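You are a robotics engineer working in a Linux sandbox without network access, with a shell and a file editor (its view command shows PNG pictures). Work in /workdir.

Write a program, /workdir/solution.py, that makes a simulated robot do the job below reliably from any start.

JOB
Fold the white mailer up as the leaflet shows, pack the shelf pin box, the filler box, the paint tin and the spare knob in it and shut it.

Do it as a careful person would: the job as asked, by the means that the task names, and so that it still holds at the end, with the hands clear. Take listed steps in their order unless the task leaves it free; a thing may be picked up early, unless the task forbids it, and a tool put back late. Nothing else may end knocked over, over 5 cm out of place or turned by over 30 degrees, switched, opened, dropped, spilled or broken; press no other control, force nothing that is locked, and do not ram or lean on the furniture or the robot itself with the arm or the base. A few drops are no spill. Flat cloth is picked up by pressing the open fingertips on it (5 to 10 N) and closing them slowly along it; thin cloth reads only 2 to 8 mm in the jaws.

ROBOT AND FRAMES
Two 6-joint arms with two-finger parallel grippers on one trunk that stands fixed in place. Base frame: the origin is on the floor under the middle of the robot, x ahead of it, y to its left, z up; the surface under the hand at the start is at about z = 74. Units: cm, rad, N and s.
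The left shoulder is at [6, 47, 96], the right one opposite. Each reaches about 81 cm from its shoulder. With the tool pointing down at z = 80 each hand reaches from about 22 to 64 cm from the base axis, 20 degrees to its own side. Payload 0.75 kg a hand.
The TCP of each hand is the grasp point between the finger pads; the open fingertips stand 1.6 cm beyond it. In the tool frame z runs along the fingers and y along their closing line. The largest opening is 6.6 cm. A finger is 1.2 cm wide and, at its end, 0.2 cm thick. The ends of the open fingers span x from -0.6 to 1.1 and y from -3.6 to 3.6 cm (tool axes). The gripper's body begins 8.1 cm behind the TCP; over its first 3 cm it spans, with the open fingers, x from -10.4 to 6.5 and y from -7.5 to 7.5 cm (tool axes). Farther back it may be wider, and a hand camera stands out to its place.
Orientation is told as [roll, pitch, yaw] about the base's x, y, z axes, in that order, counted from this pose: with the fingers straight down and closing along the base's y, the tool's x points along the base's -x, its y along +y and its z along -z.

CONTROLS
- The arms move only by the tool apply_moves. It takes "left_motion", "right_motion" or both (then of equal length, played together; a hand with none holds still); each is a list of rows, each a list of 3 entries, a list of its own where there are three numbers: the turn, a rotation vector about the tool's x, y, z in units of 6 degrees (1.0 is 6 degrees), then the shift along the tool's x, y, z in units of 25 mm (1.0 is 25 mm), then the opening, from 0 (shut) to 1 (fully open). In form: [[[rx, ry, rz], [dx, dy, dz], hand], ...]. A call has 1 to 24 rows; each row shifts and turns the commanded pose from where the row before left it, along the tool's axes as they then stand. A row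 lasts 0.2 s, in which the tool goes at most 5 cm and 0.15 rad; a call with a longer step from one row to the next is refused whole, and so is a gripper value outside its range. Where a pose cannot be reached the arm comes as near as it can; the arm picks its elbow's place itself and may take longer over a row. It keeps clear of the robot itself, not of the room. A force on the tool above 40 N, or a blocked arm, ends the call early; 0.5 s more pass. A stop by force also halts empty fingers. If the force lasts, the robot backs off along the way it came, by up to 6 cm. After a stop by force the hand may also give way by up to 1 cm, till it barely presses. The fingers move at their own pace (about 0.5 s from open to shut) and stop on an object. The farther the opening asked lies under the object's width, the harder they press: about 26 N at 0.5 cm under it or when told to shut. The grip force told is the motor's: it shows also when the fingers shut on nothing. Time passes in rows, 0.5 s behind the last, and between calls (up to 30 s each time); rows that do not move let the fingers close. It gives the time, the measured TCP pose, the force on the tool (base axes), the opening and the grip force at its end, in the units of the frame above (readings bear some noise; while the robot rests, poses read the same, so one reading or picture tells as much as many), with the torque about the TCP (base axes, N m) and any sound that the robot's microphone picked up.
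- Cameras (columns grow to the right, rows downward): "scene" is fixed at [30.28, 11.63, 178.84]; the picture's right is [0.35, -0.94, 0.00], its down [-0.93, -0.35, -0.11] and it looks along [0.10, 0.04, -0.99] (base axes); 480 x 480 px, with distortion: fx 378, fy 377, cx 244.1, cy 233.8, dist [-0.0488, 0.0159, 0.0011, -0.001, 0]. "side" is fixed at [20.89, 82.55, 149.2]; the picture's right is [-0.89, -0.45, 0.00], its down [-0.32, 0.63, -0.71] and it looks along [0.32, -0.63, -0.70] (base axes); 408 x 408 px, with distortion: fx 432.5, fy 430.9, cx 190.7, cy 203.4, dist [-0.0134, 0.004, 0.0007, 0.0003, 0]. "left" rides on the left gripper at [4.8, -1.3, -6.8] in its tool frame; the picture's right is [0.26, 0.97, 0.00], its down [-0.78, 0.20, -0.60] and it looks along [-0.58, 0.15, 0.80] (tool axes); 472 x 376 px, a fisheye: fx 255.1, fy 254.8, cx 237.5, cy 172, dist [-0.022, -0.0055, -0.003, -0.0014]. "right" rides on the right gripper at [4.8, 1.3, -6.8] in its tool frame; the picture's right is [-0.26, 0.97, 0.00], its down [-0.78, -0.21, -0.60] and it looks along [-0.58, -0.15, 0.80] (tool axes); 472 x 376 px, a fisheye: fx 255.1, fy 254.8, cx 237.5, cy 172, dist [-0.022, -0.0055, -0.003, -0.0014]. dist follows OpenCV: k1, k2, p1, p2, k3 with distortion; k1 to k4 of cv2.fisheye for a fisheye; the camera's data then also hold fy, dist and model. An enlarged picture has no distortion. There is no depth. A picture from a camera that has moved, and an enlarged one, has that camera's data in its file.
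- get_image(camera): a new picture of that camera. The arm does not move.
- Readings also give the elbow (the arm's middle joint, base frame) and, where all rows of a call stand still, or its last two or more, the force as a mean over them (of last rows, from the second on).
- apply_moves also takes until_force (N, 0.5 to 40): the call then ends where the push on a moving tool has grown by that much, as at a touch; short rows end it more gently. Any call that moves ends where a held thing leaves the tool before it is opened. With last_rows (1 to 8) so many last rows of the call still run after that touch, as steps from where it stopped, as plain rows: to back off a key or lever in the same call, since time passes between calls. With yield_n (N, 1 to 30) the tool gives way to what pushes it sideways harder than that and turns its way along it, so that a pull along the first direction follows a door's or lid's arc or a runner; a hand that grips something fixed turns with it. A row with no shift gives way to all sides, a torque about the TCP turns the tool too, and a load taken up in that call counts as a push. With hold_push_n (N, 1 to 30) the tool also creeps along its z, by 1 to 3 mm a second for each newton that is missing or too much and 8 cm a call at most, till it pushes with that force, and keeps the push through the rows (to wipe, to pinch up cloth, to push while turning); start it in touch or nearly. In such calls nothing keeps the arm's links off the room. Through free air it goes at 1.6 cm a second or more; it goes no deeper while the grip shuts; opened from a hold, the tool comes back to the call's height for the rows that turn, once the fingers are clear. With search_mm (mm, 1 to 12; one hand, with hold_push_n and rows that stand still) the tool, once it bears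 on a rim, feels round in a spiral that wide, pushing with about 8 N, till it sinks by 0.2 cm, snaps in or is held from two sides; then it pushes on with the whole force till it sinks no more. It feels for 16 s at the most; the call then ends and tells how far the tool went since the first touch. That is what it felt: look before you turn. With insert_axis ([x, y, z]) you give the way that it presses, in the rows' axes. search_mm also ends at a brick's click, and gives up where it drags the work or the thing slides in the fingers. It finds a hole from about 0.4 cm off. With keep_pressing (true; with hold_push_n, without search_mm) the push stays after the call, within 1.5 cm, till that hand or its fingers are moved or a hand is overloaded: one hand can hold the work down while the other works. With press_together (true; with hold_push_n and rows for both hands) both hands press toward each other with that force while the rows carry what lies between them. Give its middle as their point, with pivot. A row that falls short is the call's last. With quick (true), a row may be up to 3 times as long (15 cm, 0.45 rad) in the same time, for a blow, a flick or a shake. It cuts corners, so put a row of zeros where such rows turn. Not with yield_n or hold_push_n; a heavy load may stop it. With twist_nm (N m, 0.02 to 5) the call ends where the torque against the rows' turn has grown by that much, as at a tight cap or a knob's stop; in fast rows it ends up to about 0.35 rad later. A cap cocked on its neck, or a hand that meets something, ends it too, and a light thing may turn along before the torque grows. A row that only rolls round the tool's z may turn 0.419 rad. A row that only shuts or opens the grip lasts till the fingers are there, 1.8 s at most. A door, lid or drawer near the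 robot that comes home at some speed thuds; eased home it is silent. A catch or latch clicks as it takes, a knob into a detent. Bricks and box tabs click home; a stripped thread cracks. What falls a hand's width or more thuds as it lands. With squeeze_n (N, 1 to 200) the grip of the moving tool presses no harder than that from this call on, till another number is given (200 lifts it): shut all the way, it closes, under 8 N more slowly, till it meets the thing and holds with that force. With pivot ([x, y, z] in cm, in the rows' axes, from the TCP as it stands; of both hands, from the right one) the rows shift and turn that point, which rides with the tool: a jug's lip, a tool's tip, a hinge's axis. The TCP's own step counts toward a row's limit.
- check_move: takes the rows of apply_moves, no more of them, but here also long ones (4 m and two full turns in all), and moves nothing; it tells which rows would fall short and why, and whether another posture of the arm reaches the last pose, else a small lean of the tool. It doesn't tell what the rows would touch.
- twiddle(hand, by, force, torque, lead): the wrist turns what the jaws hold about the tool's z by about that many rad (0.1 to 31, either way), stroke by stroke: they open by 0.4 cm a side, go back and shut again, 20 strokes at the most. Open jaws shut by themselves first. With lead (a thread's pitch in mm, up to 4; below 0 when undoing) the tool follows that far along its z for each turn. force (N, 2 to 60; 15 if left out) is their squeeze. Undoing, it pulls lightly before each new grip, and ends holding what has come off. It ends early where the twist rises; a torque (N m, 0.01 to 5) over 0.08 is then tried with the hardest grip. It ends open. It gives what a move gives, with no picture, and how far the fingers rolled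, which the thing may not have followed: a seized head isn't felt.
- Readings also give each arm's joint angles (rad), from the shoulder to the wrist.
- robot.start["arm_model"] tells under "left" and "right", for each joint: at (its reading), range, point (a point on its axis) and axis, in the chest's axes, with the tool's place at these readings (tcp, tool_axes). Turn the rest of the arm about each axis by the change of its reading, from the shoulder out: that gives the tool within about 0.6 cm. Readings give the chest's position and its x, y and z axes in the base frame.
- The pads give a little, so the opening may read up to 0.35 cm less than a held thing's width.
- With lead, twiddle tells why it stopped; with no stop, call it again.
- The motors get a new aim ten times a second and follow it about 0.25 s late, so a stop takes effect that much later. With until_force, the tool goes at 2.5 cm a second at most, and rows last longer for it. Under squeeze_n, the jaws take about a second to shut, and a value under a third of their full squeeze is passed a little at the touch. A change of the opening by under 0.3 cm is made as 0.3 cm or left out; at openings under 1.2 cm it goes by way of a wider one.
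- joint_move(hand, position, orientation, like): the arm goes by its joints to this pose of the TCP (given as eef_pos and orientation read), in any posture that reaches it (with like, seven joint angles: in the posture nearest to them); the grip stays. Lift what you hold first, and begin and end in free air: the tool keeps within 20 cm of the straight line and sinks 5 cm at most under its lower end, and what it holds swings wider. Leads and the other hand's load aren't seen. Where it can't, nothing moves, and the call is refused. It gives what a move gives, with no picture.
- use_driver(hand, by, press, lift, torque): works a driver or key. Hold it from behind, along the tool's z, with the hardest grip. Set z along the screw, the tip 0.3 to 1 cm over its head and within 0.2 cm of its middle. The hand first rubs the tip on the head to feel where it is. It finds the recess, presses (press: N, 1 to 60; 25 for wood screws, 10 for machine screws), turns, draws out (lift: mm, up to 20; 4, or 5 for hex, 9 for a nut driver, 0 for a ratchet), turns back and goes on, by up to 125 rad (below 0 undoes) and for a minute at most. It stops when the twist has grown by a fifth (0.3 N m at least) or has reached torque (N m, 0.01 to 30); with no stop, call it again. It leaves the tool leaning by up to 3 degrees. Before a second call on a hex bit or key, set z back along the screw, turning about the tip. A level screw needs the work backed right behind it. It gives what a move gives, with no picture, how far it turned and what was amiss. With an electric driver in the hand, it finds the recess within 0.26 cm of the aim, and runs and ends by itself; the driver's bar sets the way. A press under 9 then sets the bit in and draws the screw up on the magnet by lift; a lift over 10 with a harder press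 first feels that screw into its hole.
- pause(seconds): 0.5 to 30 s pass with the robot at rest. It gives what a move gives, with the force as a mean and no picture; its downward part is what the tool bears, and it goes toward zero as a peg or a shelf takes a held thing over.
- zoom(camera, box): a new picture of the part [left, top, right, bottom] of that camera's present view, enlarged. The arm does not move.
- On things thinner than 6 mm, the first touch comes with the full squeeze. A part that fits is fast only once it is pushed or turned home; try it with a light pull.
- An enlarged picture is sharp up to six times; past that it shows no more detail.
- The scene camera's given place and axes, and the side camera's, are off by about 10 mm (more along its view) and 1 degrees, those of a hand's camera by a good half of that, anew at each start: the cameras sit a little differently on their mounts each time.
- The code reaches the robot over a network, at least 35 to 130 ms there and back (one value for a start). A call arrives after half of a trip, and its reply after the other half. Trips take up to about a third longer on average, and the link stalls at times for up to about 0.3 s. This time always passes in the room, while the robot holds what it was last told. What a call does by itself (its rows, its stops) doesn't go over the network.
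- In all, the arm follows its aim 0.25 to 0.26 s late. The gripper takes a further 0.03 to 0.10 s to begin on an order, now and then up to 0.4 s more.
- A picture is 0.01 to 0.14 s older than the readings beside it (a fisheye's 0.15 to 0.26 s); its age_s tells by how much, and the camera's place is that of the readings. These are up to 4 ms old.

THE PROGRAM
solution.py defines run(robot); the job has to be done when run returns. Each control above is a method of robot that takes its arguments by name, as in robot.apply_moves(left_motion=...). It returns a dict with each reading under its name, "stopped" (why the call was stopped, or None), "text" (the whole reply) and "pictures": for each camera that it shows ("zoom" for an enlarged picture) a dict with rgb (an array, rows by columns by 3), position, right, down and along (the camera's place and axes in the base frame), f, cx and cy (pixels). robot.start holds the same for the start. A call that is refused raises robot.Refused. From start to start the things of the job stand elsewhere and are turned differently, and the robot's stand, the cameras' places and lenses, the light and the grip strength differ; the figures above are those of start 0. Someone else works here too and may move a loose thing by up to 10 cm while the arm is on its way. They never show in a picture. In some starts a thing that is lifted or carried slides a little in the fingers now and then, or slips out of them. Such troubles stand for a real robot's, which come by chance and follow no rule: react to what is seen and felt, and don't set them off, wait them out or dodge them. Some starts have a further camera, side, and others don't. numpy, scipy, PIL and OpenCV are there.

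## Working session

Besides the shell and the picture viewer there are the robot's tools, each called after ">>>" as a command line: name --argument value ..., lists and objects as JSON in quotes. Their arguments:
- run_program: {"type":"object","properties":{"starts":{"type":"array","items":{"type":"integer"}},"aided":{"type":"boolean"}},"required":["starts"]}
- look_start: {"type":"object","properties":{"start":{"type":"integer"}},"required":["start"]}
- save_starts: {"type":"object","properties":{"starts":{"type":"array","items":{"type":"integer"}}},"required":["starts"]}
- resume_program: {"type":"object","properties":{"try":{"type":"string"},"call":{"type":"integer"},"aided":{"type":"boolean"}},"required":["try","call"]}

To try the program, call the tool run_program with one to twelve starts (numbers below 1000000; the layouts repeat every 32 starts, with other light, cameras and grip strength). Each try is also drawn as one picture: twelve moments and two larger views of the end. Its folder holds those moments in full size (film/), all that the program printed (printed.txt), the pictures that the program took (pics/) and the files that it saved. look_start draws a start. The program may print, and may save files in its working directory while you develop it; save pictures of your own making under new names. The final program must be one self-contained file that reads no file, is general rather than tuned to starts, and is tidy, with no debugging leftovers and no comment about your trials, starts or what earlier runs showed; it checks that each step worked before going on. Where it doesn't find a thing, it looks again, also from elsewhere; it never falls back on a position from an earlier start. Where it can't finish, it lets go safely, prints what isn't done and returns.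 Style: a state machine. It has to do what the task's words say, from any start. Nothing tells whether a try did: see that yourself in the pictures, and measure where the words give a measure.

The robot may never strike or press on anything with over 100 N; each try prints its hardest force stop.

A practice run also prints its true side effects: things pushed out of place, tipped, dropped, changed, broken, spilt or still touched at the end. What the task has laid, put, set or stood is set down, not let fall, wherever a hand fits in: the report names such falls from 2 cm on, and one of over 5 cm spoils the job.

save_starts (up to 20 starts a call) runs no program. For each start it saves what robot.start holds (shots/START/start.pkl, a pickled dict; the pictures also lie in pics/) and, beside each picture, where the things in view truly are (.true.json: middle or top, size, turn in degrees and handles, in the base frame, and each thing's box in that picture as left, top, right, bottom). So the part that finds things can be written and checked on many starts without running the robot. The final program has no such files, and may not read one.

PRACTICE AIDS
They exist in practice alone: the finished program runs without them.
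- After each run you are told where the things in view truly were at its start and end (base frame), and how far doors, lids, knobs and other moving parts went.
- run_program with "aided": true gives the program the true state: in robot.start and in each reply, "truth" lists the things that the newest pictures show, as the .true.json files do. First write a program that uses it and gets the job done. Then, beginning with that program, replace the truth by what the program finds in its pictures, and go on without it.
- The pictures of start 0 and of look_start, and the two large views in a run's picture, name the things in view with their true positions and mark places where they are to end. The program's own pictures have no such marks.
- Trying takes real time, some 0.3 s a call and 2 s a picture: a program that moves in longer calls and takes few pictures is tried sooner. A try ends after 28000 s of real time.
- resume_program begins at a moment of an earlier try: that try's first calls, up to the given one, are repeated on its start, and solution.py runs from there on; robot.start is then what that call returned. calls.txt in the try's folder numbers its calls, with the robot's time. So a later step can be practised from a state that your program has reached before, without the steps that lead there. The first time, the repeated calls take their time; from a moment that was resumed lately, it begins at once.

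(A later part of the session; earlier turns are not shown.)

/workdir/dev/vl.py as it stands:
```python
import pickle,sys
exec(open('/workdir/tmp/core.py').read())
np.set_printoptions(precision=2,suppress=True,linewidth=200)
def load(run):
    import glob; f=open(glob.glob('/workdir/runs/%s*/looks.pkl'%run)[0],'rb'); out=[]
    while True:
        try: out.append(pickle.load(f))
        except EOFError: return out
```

```bash
cd /workdir && cat dev/hook.py; cat dev/state.py; cat dev/e6.py; cat dev/e8.py; cat dev/off.py
```

```text
# ======== dev hook
import pickle, os
np.set_printoptions(precision=2,suppress=True,linewidth=200)
TN={'front':'front wall','back':'back wall','lid':'lid','tuck':'tuck flap'}
for s_,w_ in(('L','left'),('R','right')):
    TN.update({'front ear '+s_:w_+' front ear','back ear '+s_:w_+' back ear','wing '+s_:w_+' lid wing','outer '+s_:w_+' outer wall','top '+s_:w_+' wall top','inner '+s_:w_+' inner wall'})
SN={k:''.join(w[0] for w in k.split()) if ' ' in k else k[0].upper() for k in TN}
_print=print; LOG=open('log.txt','w')
BASE_=globals().get('BASE',0)
def print(*a,**k): _print(*a,**k,file=LOG,flush=True)
OPT=dict(truth=False,looks=False,snap=True,say=True)
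class Spy:
    def __init__(s,r):
        s.r=r; s.start=r.start; s.Refused=r.Refused; s.truth={}; s.fresh=set(); s.t=0; s.n=0; s.fake=getattr(r,'fake',0) is True; s.take(r.start)
        if 'left_eef_pos' not in s.start: s.start=s.pause(seconds=.5)
    def take(s,r):
        s.t=r.get('time',s.t)
        if 'right_torque' in r: s.last=r
        if r.get('truth'): s.fresh={t['name'] for t in r['truth']}
        for t in r.get('truth',[]): s.truth[t['name']]=t
        for w in r.get('text','').splitlines() if 'left_torque' in r and not s.fake else ():
            if w.strip() and not re.match(r'time:|left_|right_|chest|heard|.*joints allow|stops so far|.*\.png',w): print('  TEXT',s.n,w[:260])
        if OPT.get('calls') and 'left_torque' in r: print('  call',s.n,r['time'],r['left_joint angles'],r['left_wrist_force'])
        for w in re.findall(r'(?im)^.*(?:sound|click|heard|thud).*$',r.get('text','')): print('  SOUND',s.n,w[:150])
        return r
    def __getattr__(s,k):
        def f(**a): s.n+=1; return s.take(getattr(s.r,k)(**a))
        return f
    def angles(s): return {k:s.truth['white mailer '+v]['now'] for k,v in TN.items() if 'white mailer '+v in s.truth}
    def spot(s): t=s.truth['white mailer']; return np.array([*t['centre'][:2],t['yaw']*DEG])
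    def say(s):
        if 'white mailer' not in s.truth: return ''
        t=s.truth['white mailer']
        return 'TRUE %s %.0f%s '%(t['centre'],t['yaw'],' tilt %d'%t['tilt'] if t['tilt'] else '')+' '.join('%s=%.0f%s'%(SN[k],v,'' if 'white mailer '+TN[k] in s.fresh else '?') for k,v in s.angles().items() if abs(v)>1.5 and not(JOB and k in JOB[0].box.locked and 78<v<102))
IMS=[]
def keep(im,tag=''):
    im=cv2.resize(np.ascontiguousarray(im[...,::-1]),(300,int(300*im.shape[0]/im.shape[1])),interpolation=cv2.INTER_AREA); im=np.vstack([im,np.zeros((300-im.shape[0],300,3),np.uint8)])
    cv2.putText(im,'%d %s'%(len(IMS),tag),(3,14),0,.5,(0,0,255),1); IMS.append(im); k=(len(IMS)-1)//16; L=IMS[16*k:]
    cv2.imwrite('m%s.png'%(k or ''),np.vstack([np.hstack((L+[L[0]*0]*3)[i:i+4]) for i in range(0,len(L),4)]))
def drawn(P,f):
    im=P['rgb'].copy()
    for u,g in zip(f['pixels'],f['good']) if f else (): cv2.circle(im,tuple(int(v+.5) for v in u),1,(0,200,0) if g>.2 else (255,0,0),-1)
    return im
_fit,_look=Tracker.search,Tracker.look
def fit_(s,arm,P):
    s.was=s.frame; f=_fit(s,arm,P); s.last=(P,f); a=f['fitter'] if f else EdgeFit(P,*s.prior(arm,s.hand(arm))); s.args=dict(picture=P,camera=a.camera,pivot=a.pivot,angles=dict(a.angles),spread=a.spread); return f
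DUMP=open('looks.pkl','wb')
FZ=np.random.default_rng(int(os.environ['FUZZ'])) if os.environ.get('FUZZ') else None
def fuzz(s,r):
    j=JOB[0]; s.x[:3]+=np.minimum(s.slide,[1,1,.1])*.6*FZ.normal(size=3); r.r.pried=FZ.uniform(20,30)
    for k,v in s.angles.items():
        if s.doubt[k]>8 and v!=12 and k not in s.locked and not(k=='lid' and v>80): s.angles[k]=v+FZ.normal()*2-6*(k in('front','back') and v==41)
    if FZ.random()<.012 and not j.holding and r.n>20 and traceback.extract_stack()[-3].name=='look':
        for _ in range(50):
            a=FZ.uniform(0,7); t=s.spot+np.r_[np.array([np.cos(a),np.sin(a)])*FZ.uniform(4,10),FZ.normal()*.2]
            if j.room.margin(s.angles,on_table(t))>-1: s.x[:3]=t; print('MOVED',t/[1,1,DEG]); LIMIT['troubles']+=1; raise Unseen('moved')
def look_(s,arm,*a):
    r=arm.robot
    if r.fake and FZ: fuzz(s,r)
    if r.fake: s.slide=np.zeros(3); s.outcomes=[]; s.doubt=dict.fromkeys(s.doubt,1); s.angles={k:(r.r.pried if v==12 else v) for k,v in s.angles.items()}; return True
    ok=_look(s,arm,*a); P,f=s.last
    T={k:v for k,v in r.angles().items() if 'white mailer '+TN[k] in r.fresh}
    if OPT['looks'] or not ok or any(abs(s.angles[k]-v)>8 and s.doubt[k]<3 and k not in s.locked for k,v in T.items()): keep(drawn(P,f),'look %d'%r.n)
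    if OPT['say'] or not ok: print('  look%d%s %s %.2f/%d est %s %.0f'%(r.n,arm.side[0],'' if ok else 'FAIL',f['share'] if f else 0,f['good'].sum() if f else 0,s.x[:2].round(1),wrap(s.x[2])/DEG),' '.join('%s=%.0f~%.0f'%(SN[k],v,s.doubt[k]) for k,v in s.angles.items() if k not in s.locked and (abs(v-T.get(k,v))>3 if T else abs(v)>1.5)),r.say())
    rec=dict(s.args,truth=T,n=r.n,side=arm.side,frame=s.was,spot=r.spot() if 'white mailer' in r.fresh else None)
    pickle.dump(rec,DUMP); DUMP.flush(); save()
    return ok
Tracker.search,Tracker.look=fit_,look_
def rt(j,tag,side='right'):
    r=j.robot; a=j.arms[side]; a.read({**r.last,'text':''}); T=j.box.hand(a)
    print('  ',tag,side[0],'at',T[:3,3].round(2),'tilt %.1f'%(T[2,1]/DEG),'cmd',(wrap(a.q-inverse(side,a.command,a.wrist))/DEG).round(1),'F',a.force.round(),'M',j.box.frame[:3,:3].T@r.last[side+'_torque'])
def note(s,tag,cam='side',half=60,arm=None,at=(0,0,3),snap=True):
    r=s.robot; arm=arm or s.left
    if r.fake: return
    if OPT['snap'] and snap:
        P=r.start['pictures'].get(cam) if 'pictures' in r.start else None
        P=s.cams.get(cam) or s.cams['scene']; cam=cam if cam in s.cams else 'scene'
        u,v=np.clip(project(P,camera_pose(P),(arm.pose()[:3,3]*.6+apply(s.box.frame,[at])[0]*.4)[None])[0],half,P['rgb'].shape[0]-half)
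        keep(r.zoom(camera=cam,box=[int(x) for x in(u-half,v-half,u+half,v+half)])['pictures']['zoom']['rgb'],tag)
    else: r.get_image(camera=arm.side)
    print('  %s@%d gap %.2f Fz %.0f'%(tag,r.n,arm.gap,arm.force[2]),r.say()); save()
Hands.note=note
_drag=Hands.drag
def drag_(s,handle,back,cell,start):
    print('drag by',handle.name,'to',SPOTS[cell]/[1,1,DEG]); _drag(s,handle,back,cell,start)
Hands.drag=drag_
_spot=Packer.spot_items; NP=[0]
def spot_(s,arm,items,near):
    r=s.robot
    if r.fake:
        for it in items:
            if it.frame is None: t=r.truth[it.name]; it.frame=shift(z=.4)@on_table([*t['centre'][:2],t['yaw']*DEG])
        return items
    P=arm.picture(); arm.picture=lambda:P; out=_spot(s,arm,items,near); del arm.picture; im=P['rgb'].copy(); txt=''
    pickle.dump(dict(picture=P,camera=arm.pose()@arm.mount,mount=arm.mount,near=near,n=r.n,truth={k:r.truth[k] for k in r.fresh}),open('items.pkl','ab'))
    for it in items:
        t=r.truth.get(it.name)
        if it in out:
            cv2.polylines(im,[cv2.convexHull(project(P,arm.pose()@arm.mount,apply(it.frame,it.outline())).astype(np.int32))],True,(255,255,0),1)
            txt+=' | %s e%.2f %s%s'%(it.name.split()[-2],it.error,(it.frame[:3,3]-([*t['centre'][:2],t['foot_top_z'][0]] if t else 0)).round(1),' LYING'*(it.size!=it.sizes[0]))
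        else: txt+=' | %s NONE'%it.name
    keep(im,'items %d'%r.n); print('  items%d%s'%(r.n,arm.side[0]),txt); save(); return out
Packer.spot_items=spot_
JOB=[]; SAVED=open('states.pkl','wb'); ROOMS=[]
def save():
    if not JOB or JOB[0].room is None: return
    j=JOB[0]; drop=lambda o,*k:{a:b for a,b in o.__dict__.items() if a not in k}
    if j.room is not None and not(ROOMS and ROOMS[-1] is j.room): ROOMS.append(j.room); pickle.dump(('room',j.room.__dict__),SAVED)
    pickle.dump((j.robot.n,dict(j=drop(j,'robot','arms','left','right','box','room','cams','items','carried','upset'),items=[drop(i,'colours') for i in j.items],box=drop(j.box,'arms','last','args'),arms={k:drop(a,'robot','picture','sample','partner') for k,a in j.arms.items()},
        cams={k:{**c,'rgb':np.zeros(c['rgb'].shape[:2]+(0,))} for k,c in j.cams.items()},truth=j.robot.truth)),SAVED); SAVED.flush()
def begin(robot,cls):
    r=Spy(robot)
    if r.fake: Item.fits=Knob.fits=lambda s,g:True
    j=cls(r); j.cams={}; JOB.append(j)
    if 'STATE' in globals():
        import zlib,base64; room,S=pickle.loads(zlib.decompress(base64.b64decode(STATE)))
        j.__dict__.update(S['j']); j.box.__dict__.update(S['box']); j.cams=S['cams']; r.truth=S['truth']; j.room=Room.__new__(Room); j.room.__dict__.update(room); j.room.taken=j.room.free_above<=0
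        for i,d in zip(j.items,S.get('items',[])): i.__dict__.update({k:v for k,v in d.items() if k!='slot'})
        for k,a in j.arms.items():
            a.__dict__.update(S['arms'][k]); a.sample=a.picture()
            if r.fake: r.r.p[k]=apply(a.command,[-TIP])[0]; r.r.R[k]=a.command[:3,:3]; r.r.st[k+'_joint angles']=list(np.insert(a.q,2,0))
        print('restored',r.say()); return j
    j.cams={c:p for c,p in r.start['pictures'].items() if c in('side','scene')}
    return j
import time,traceback
_step=Job.step; LIMIT=dict(troubles=int(os.environ.get('TROUBLES',8)),stop=None)
def step_(s):
    print('STATE',s.state,'t=%.0f n=%d cpu=%.0f wall=%.0f'%(s.robot.t,s.robot.n,time.process_time(),time.time()-T0)); save()
    if s.state==LIMIT['stop']: raise SystemExit
    _step(s)
    if s.upset:
        print('   at',' < '.join('%s'%f.name for f in traceback.extract_tb(s.upset.__traceback__)[::-1][:7]),type(s.upset).__name__); s.note('trouble'); save(); LIMIT['troubles']-=1
        if LIMIT['troubles']<0: raise GiveUp('dev limit')
Job.step=step_; T0=time.time()
_reach=Hands.reach
def reach_(s,arm,stroke): print(' stroke',getattr(stroke,'name',''),{SN[k]:round(v) for k,v in stroke.rest.items()},'w%d m%.2f'%(stroke.wrist,s.margin(arm,stroke,s.box.frame))); _reach(s,arm,stroke)
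Hands.reach=reach_
_survey=Hands.survey
def survey_(j,*a):
    r=j.robot
    if not r.fake: print(' survey'); return _survey(j,*a)
    if j.room is None:
        if j.setbacks<int(os.environ.get('BLIND',0)) or FZ and FZ.random()<.2: raise Trouble('moved out of sight')
        P=j.cams['scene']; v=TopView(P,camera_pose(P)); flat=dict.fromkeys(NAMES[1:],0.); t=r.r.home; sp=v.find(v.only(v.white),faces(flat),t,6,t[2]+np.arange(-5,6,5)*DEG)[0]
        j.room=Room(TopView(P,shift(*(t-sp)[:2])@camera_pose(P)),t,flat); j.box.x[:3]=r.spot()
        if FZ:
            j.room.front+=FZ.normal()*.7; j.room.place_tray(j.room.tray+FZ.normal(size=3)*[.5,.5,.03])
            for _ in range(200*(FZ.random()<.7)):
                t=FZ.uniform([34,19,-np.pi],[51,45,np.pi]); p=apply(on_table(t),card(flat))
                if j.room.margin(flat,on_table(t))>0 and p[:,0].min()>j.room.front+1: j.box.x[:3]=t; break
            print('HOME',j.box.spot/[1,1,DEG])
    j.park(j.right); j.overview(j.left)
Hands.survey=survey_
import sys,glob,pickle,zlib,base64,re
d=glob.glob('/workdir/runs/%s*'%sys.argv[1])[0]; n=int(sys.argv[2]); f=open(d+'/states.pkl','rb')
while True:
    k,v=pickle.load(f)
    if k=='room': room=v
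    elif k==n: break
base=int(re.search(r'BASE=(\d+)',open(d+'/solution.py').read()+'BASE=0').group(1)) if len(sys.argv)<4 else int(sys.argv[3])
print('BASE=%d'%(base+n)); print('STATE=%r'%base64.b64encode(zlib.compress(pickle.dumps((room,v)))).decode())
sys.stderr.write('resume %s call %d\n'%(d.split('/')[-1],base+n))
def run(robot):
    j=begin(robot,Job)
    try: j.run()
    except SystemExit: pass
    j.note('end'); print('END t=%.0f cpu=%.0f wall=%.0f'%(j.robot.t,time.process_time(),time.time()-T0))
_click=Folder.click; NC=[0]
def click_(s,stroke):
    k=NC[0]; NC[0]+=1
    if k!=int(s.robot.start['left_eef_pos'][0]*100+.5)%8 or k>1: return _click(s,stroke)
    n=stroke.name[-1]; print(' SABOTAGE'); s.left.jaws(1.2); s.left.wait(4); s.let_go(s.left,3,7); s.release(); s.check(s.left,10,hidden=['top '+n,'front ear '+n,'back ear '+n])
Folder.click=click_
def run(robot):
    j=begin(robot,Job)
    try: j.run()
    except SystemExit: pass
    j.note('end'); print('END t=%.0f cpu=%.0f wall=%.0f'%(j.robot.t,time.process_time(),time.time()-T0))
exec(open('/workdir/dev/vl.py').read())
import json,os,time
FORMED={'front':89,'back':89,**{k+' '+n:v for n in 'LR' for k,v in(('outer',90),('top',88),('inner',92),('front ear',90),('back ear',90))}}
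def job(n,cls,angles={}):
    st=pickle.load(open(f'/workdir/shots/{n}/start.pkl','rb')); T={t['name']:t for t in json.load(open(f'/workdir/shots/{n}/pics/000_scene.true.json'))['things']}
    r=type('R',(),dict(start=st))(); j=cls(r); P=st['pictures']['scene']; M=T['white mailer']; j.box.x[:3]=[*M['centre'][:2],M['yaw']*DEG]
    j.room=Room(TopView(P,camera_pose(P)),j.box.spot,j.box.angles); j.box.expect(angles,1); j.items=make_items()
    for it in j.items: t=T[it.name]; it.frame=shift(z=.4)@on_table([*t['centre'][:2],t['yaw']*DEG])
    if 'shallow blue tray' in T: t=T['shallow blue tray']; j.room.tray=np.array([*t['centre'][:2],t['yaw']*DEG])
    return j
def load(d,n=None):
    import glob
    f=open((glob.glob('/workdir/runs/%s'%d+'*'*(d[-1]!='/')) if isinstance(d,str) else ['/workdir/tmp/d%d'%d])[0]+'/states.pkl','rb')
    while True:
        try: k,v=pickle.load(f)
        except EOFError: break
        if k=='room': room=v
        else:
            S=v
            if k==n: break
    j=Job(type('R',(),dict(start=pickle.load(open('/workdir/shots/0/start.pkl','rb'))))()); j.__dict__.update(S['j']); j.box.__dict__.update(S['box']); j.room=Room.__new__(Room); j.room.__dict__.update(room); j.room.taken=j.room.free_above<=0; j.truth=S['truth']
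    for i,d in zip(j.items,S['items']): i.__dict__.update(d)
    for k,a in j.arms.items(): a.__dict__.update(S['arms'][k]); a.sample=j.robot.start['pictures'][k]
    print('spot',j.box.spot/[1,1,DEG],'front',j.room.front,'tray',j.room.tray[:2],'leaflet',j.room.tall[:,:2].min(0),j.room.tall[:,1].max(),{''.join(w[0] for w in k.split()):round(v) for k,v in j.box.angles.items() if abs(v)>1 and k not in j.box.locked}); return j
def show(tag,w):
    print(tag,(w>.1).sum(),' '.join('%d:%d'%(y,c) for y,c in zip(range(-180,180,10),(w>.1).sum((0,1))) if c), *((SPOTS[w>.1].min(0)[:2],SPOTS[w>.1].max(0)[:2]) if (w>.1).any() else ''))
def pic(f):
    P=json.load(open(f+'.json')); P['rgb']=cv2.imread(f+'.png')[...,::-1].copy(); return P
def rebuilt(run,n,home,spot,angles,f='010_scene'):
    j=job(n,Job); P=pic('/workdir/runs/%s/pics/%s'%(run,f)); v=TopView(P,camera_pose(P)); flat=dict.fromkeys(NAMES[1:],0.); t=np.array(home)*[1,1,DEG]
    sp=v.find(v.only(v.white),faces(flat),t,6,t[2]+np.arange(-5,6,5)*DEG)[0]; j.room=Room(TopView(P,shift(*(t-sp)[:2])@camera_pose(P)),t,flat)
    j.box.x[:3]=np.array(spot)*[1,1,DEG]; j.box.expect(angles,1); print('front',j.room.front,'tray',j.room.tray[:2],'leaflet',j.room.tall[:,:2].min(0),j.room.tall[:,1].max()); return j
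```

```bash
cd /workdir && cat src/40_arm.py
```

```text
# ---------------------------------------------------------------- driving an arm

STIFFNESS = np.array([43, 265, 227, 35, 100, 35])
BACKLASH = -np.array([.15, .07, .15, .3, .17, .38]) * DEG


class Trouble(Exception):
    """A step went wrong in a way that calls for letting go and looking again."""


class Unseen(Trouble):
    """A picture does not show the mailer as it was expected."""


def servo_lag(q, heading):
    """How far the joints rest from their command, by weight and by friction against their last heading."""
    hand = (spin(1, q[1] + q[2]) @ spin(2, q[3]) @ spin(1, q[4]))[0, 2]
    elbow = np.sin(q[1] + q[2]) + .35 * hand
    shoulder = elbow + 1.3 * np.sin(q[1] + CRANK)
    weight = np.array([0, 11.5 * shoulder, 16 * elbow - 4.5, 0, 4 * hand, 0])
    return 1e-3 * (weight - heading * np.array([5.2, 2 + 5.7 * shoulder, 6.5, 2, 1, 4]))


class Arm:
    """Moves one arm by joint aims, leading the command by what the soft joints lag."""

    def __init__(self, robot, side):
        self.robot, self.side = robot, side
        self.offset = np.zeros(6)    # the joints' true angles less their readings
        self.trim = np.zeros(6)      # what the last picture showed beyond that
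        self.bias = np.zeros(6)      # the lag that the model misses
        self.heading = np.zeros(6)
        self.push = 0.               # downward force, in N
        self.leaning = False         # keeps the big joints' friction lead as it is
        self.gripping = False
        self.seen = False
        self.adrift = True           # the command is only roughly known, as at the start or after a stop
        self.partner = None
        self.clicks = 0
        self.read(robot.start)
        self.command, self.aim, self.grip = self.reading, self.q.copy(), min(self.gap, OPEN)
        self.mount = self.sample = None

    def read(self, reply):
        R = Rotation.from_euler('xyz', reply[self.side + '_orientation']).as_matrix() @ DOWN
        self.reading = pose(R, reply[self.side + '_eef_pos'] + R @ TIP)
        self.wrist = 1 if reply[self.side + '_joint angles'][5] > 0 else -1
        self.q = inverse(self.side, self.reading, self.wrist)
        self.gap = reply[self.side + '_opening']
        self.force, self.torque = (np.array(reply[self.side + name]) for name in ('_wrist_force', '_torque'))
        self.clicks += ''.join(re.findall(r'heard:.*', reply.get('text', ''))).count('click')

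    def swing(self, q):
        """Goes by the joints, which also gives the arm a known command."""
        T = forward(self.side, q)
        angles = Rotation.from_matrix(T[:3, :3] @ DOWN).as_euler('xyz')
        reply = self.robot.joint_move(hand=self.side, position=apply(T, [-TIP])[0].tolist(), orientation=angles.tolist(),
                                      like=np.insert(q * JOINT_SENSE[self.side], 2, 0).tolist())
        self.read(reply)
        self.command, self.aim, self.heading, self.bias, self.adrift = T, self.q.copy(), np.zeros(6), np.zeros(6), False
        if reply['stopped']:
            self.halted(reply)
            raise Trouble(reply['stopped'])

    def halted(self, reply):
        """A stop sets the commands of both arms to where the hands are."""
        self.partner.read({**reply, 'text': ''})
        for arm in (self, self.partner):
            arm.command, arm.adrift = arm.reading, True

    def relax(self):
        self.push, self.leaning, self.gripping = 0., False, False

    def resync(self, step=EZ):
        self.swing(inverse(self.side, shift(*step) @ self.reading, self.wrist))

    def cross(self, q, gap):
        """Goes to joint angles through free air, swinging where the wrist passes its straight position."""
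        if q[4] * self.aim[4] < 0:
            near, far = (self.aim + (q - self.aim) * np.clip((s * STRAIGHT * self.wrist - self.aim[4]) / (q[4] - self.aim[4]), 0, 1)
                         for s in (1, -1))
            self.follow([near], gap, speed=4.5, turn=.14)
            self.swing(far)
        self.follow([q], gap, speed=4.5, turn=.14)

    def links(self):
        return self.q + BACKLASH * self.heading

    def pose(self):
        """Where the hand truly is, as well as is known."""
        return nudged(forward(self.side, self.links() + self.offset), self.trim)

    def aimed_pose(self):
        return nudged(forward(self.side, self.aim + self.offset), self.trim)

    def aim_for(self, T, wrist=None):
        return inverse(self.side, nudged(T, -self.trim), wrist or self.wrist) - self.offset

    def learn_lag(self):
        self.bias += wrap(self.links() - self.aim)

    def settle(self, within=.35):
        """Makes up for what the hand, in free air, has come to rest off its aim."""
        if np.linalg.norm(gap_between(self.pose(), self.aimed_pose())[:3]) > within:
            self.learn_lag()
            self.follow([self.aim] * 2)

    def level(self):
        """Rocks the pressing hand until both of its open fingers bear."""
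        step, last = .9 * DEG, 0
        for _ in range(9):
            T = self.aimed_pose()
            axis = unit(np.cross(T[:3, 1], EZ))
            twist = self.torque @ axis
            step, last = step / (1 + (twist * last < 0)), twist
            aim = self.aim_for(about(T[:3, 3], axis * step * np.sign(twist)) @ T)
            if abs(twist) < .25 or joint_room(aim) < -.12:
                break
            self.follow([aim] * 2)

    def commanded(self, q, last):
        step = q - last
        step[:3] *= not self.leaning
        self.heading = np.clip(self.heading + step / .001, -1, 1)
        lead = -BACKLASH * self.heading - servo_lag(q, self.heading) - self.bias
        return forward(self.side, q + lead - tip_jacobian(self.side, q)[2] * self.push / 100 / STIFFNESS)

    def follow(self, aims, gaps=None, push=None, speed=2., turn=.1, **options):
        """Goes through joint aims, at most speed (cm) and turn (rad) a row, with these jaw gaps and pushes."""
        gaps = np.broadcast_to(self.grip if gaps is None else gaps, len(aims))
        pushes = np.broadcast_to(self.push if push is None else push, len(aims))
        if joint_room(np.array(aims)).min() < min(-.17, joint_room(self.aim)):
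            raise Trouble('a pose is out of reach')
        targets = []
        for q, gap, self.push in zip(aims, gaps, pushes):
            q0, gap0 = self.aim, self.grip
            way = forward(self.side, np.linspace(q0, q, 9))
            steps = np.array([gap_between(a, b) for a, b in zip(way, way[1:])])
            n = int(8 * max(np.linalg.norm(steps[:, :3], axis=1).max() / speed,
                            np.linalg.norm(steps[:, 3:], axis=1).max() / turn)) + 1
            for f in (np.arange(n) + 1) / n:
                target = self.commanded(q0 + f * (q - q0), self.aim)
                self.aim, self.grip = q0 + f * (q - q0), gap0 + f * (gap - gap0)
                targets.append((target, self.grip))
        self.play(targets, options)

    def play(self, targets, options):
        """Sends commanded poses and gaps as rows; it goes on after card has left fingers that were not to hold it."""
        while targets:
            rows, done, command = [], [], self.command
            for k, (target, gap) in enumerate(targets):
                way = between(command, target, 4.6, .145)
                if len(rows) + len(way) > 24:
                    break
                for T in way:
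                    step = shift(*TIP) @ inv(command) @ T @ shift(*-TIP)
                    rows.append([(rotvec(step[:3, :3]) / (6 * DEG)).tolist(), (step[:3, 3] / 2.5).tolist(),
                                 float(np.clip(gap / OPEN, 0, 1))])
                    command = T
                    done.append(k + 1)
            reply = self.robot.apply_moves(**{self.side + '_motion': rows}, **options)
            self.read(reply)
            self.command, why, row = command, reply['stopped'], len(rows)
            if why:
                self.halted(reply)
                if self.gripping or 'left the tool' not in why:
                    self.relax()
                    self.aim = self.links()
                    raise Trouble(why)
                if self.partner.push:
                    self.partner.follow([self.partner.aim] * 2)
                row = min(row, int(next(iter(re.findall(r'row (\d+)', why)), row)))
            targets = targets[max(done[row - 1] - bool(why), 1):]

    def trace(self, poses, gaps=None, **options):
        """Goes through poses in the base frame."""
        self.follow(self.aim_for(np.array(poses)), gaps, **options)

    def line(self, T, gap=None, **options):
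        way = between(self.aimed_pose(), T, options.get('speed', 2.) * .95, options.get('turn', .1) * .95)
        self.trace(way, np.linspace(self.grip, self.grip if gap is None else gap, len(way) + 1)[1:], **options)

    def jaws(self, gap, squeeze=200, rows=3):
        self.follow([self.aim] * rows, gap, squeeze_n=squeeze)

    def wait(self, seconds):
        self.read(self.robot.pause(seconds=seconds))

    def calibrate(self):
        self.resync(3 * unit(SHOULDER[self.side] - self.reading[:3, 3]))
        self.jaws(OPEN)
        self.sample = self.picture()
        self.mount = find_mount(self.sample, self.side, self.gap)

    def picture(self):
        """A picture is older than the readings, so the hand has to rest first."""
        self.wait(.5)
        return self.robot.get_image(camera=self.side)['pictures'][self.side]

    def outline(self):
        return arm_outline(self.side, self.q + self.offset, self.gap)


# ---------------------------------------------------------------- keeping track of the mailer

LEAST_SHARE = .5    # of the edges that a picture should show


class Tracker:
    """Estimates the mailer's place and folds, and the arms' joint offsets, from the hand cameras."""

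    def __init__(self, arms):
        self.arms = arms
        self.x = np.zeros(16)    # the mailer's x, y, yaw and height, then each arm's offsets
        self.P = np.diag(np.r_[1, 1, 1, .2, np.tile(np.array([.6, .6, .8, 1.5, 1.5, 1.5]) * DEG, 2)] ** 2)
        self.angles = dict.fromkeys(NAMES[1:], 0.)
        self.doubt = dict.fromkeys(NAMES[1:], .3)
        self.slide = np.zeros(3)
        self.outcomes = []    # the folds that the last stroke may have left
        self.locked = set()   # creases that the closed sides hold fast

    @property
    def spot(self):
        return self.x[:3]

    @property
    def frame(self):
        return shift(z=self.x[3]) @ on_table(self.x[:3])

    def disturb(self, cm, degrees, spot=None):
        """The mailer may have slid and turned by about this much."""
        if spot is not None:
            self.x[:3] = spot
        self.slide = np.hypot(self.slide, [cm, cm, degrees * DEG])

    def expect(self, angles, doubt):
        for name in set(angles) - self.locked:
            narrow = name.startswith('top')    # no picture tells this crease from the next
            self.angles[name], self.doubt[name] = angles[name], min(doubt, 5.5) if narrow else doubt

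    def lock(self, angles):
        self.expect(angles, 1)
        self.locked |= set(angles)

    def hand(self, arm):
        return inv(self.frame) @ arm.pose()

    def prior(self, arm, hand, folds=()):
        loose = np.r_[[.5] * 3, [1.3 * DEG] * 3] * (1 if arm.seen else 2)
        spread = np.r_[self.slide + 1e-3, loose, np.array(list(self.doubt.values())) * DEG]
        return hand @ arm.mount, hand[:3, 3], {**self.angles, **{name: folds[name] for name in set(folds) - self.locked}}, spread

    def fit(self, arm, picture):
        """The best fit over the possible outcomes; None if there is none."""
        fitters = [EdgeFit(picture, *self.prior(arm, self.hand(arm), folds)) for folds in self.outcomes or [{}]]
        fits = [dict(fit, fitter=fitter, spot=self.spot.copy()) for fitter in fitters for fit in [fitter.solve()] if fit]
        return max(fits, key=lambda fit: fit['score'], default=None)

    def search(self, arm, picture):
        """The same, but a poor fit is tried again more freely; a mailer that may have moved far is sought by its silhouette."""
        spot, slide = self.spot.copy(), self.slide
        fits = [self.fit(arm, picture)]
        if slide[0] > 2:
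            view = TopView(picture, arm.pose() @ arm.mount)
            self.x[:3], _ = view.find(view.only(view.white), faces(self.angles), spot, 12, spot[2] + np.arange(-24, 25, 4) * DEG)
        if slide[0] > 2 or slide[0] < 1 and fits[0] and fits[0]['share'] < LEAST_SHARE + .1:
            self.slide = np.array([1.2, 1.2, 4 * DEG])
            fits.append(self.fit(arm, picture))
            self.x[:3], self.slide = spot, slide
        return max(filter(None, fits), key=lambda fit: fit['score'], default=None)

    def look(self, arm, level=True):
        """Takes a picture with this hand and, if the mailer is recognised in it, updates everything."""
        fit = self.search(arm, arm.picture())
        if fit is None or fit['share'] < LEAST_SHARE:
            return False
        if fit['good'].sum() < 15 or not level:    # a glimpse or a tipped mailer confirms a known place, but measures nothing
            return self.slide[0] < .8
        self.x[:3] = fit['spot']
        move, angles = fit['fitter'].state(fit['z'])
        for name, sd in zip(NAMES[1:], np.sqrt(np.diag(fit['covariance'])[9:]) / DEG):
            due, found = (fit[key][fit['owner'] == INDEX[name]].sum() for key in ('weight', 'good'))
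            doubt = self.doubt[name]
            if due > 8 and found < .22 * due:    # the panel is not where it is thought to be
                angles[name], doubt = self.angles[name], min(30, max(1.3 * doubt, 6 + .3 * abs(self.angles[name])))
            elif sd < .5 * doubt:
                doubt = max(1.5 * sd, .3 + .01 * angles[name])
            self.expect({name: angles[name]}, doubt)
        unsure = [{name: angle for name, angle in folds.items() if self.doubt[name] > 5} for folds in self.outcomes]
        self.outcomes = [folds for folds in unsure if folds]
        hand = self.hand(arm)
        A = np.c_[np.array([[1, 0, 0, 0, 0, 0], [0, 1, 0, 0, 0, 0], [-hand[1, 3], hand[0, 3], 0, 0, 0, 1]]).T, np.eye(6)]
        self.update(arm, move @ hand, A @ fit['covariance'][:9, :9] @ A.T)
        return True

    def update(self, arm, hand, noise):
        own = slice(4, 10) if arm.side == 'left' else slice(10, 16)

        def predicted(x):
            return inv(shift(z=x[3]) @ on_table(x[:3])) @ forward(arm.side, arm.links() + x[own])

        self.P[:3, :3] += np.diag(self.slide ** 2)
        now = predicted(self.x)
        H = np.stack([gap_between(now, predicted(self.x + e)) / 1e-5 for e in 1e-5 * np.eye(16)], 1)
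        S = H @ self.P @ H.T + noise + np.diag(np.r_[[.2] * 3, [.5 * DEG] * 3] ** 2)
        gain = self.P @ H.T @ np.linalg.inv(S)
        self.x += gain @ gap_between(now, hand)
        self.P -= gain @ H @ self.P
        self.slide = np.zeros(3)
        self.arms['left'].offset, self.arms['right'].offset = self.x[4:10].copy(), self.x[10:].copy()
        arm.trim = gap_between(forward(arm.side, arm.links() + arm.offset), self.frame @ hand)
        arm.seen = True
```

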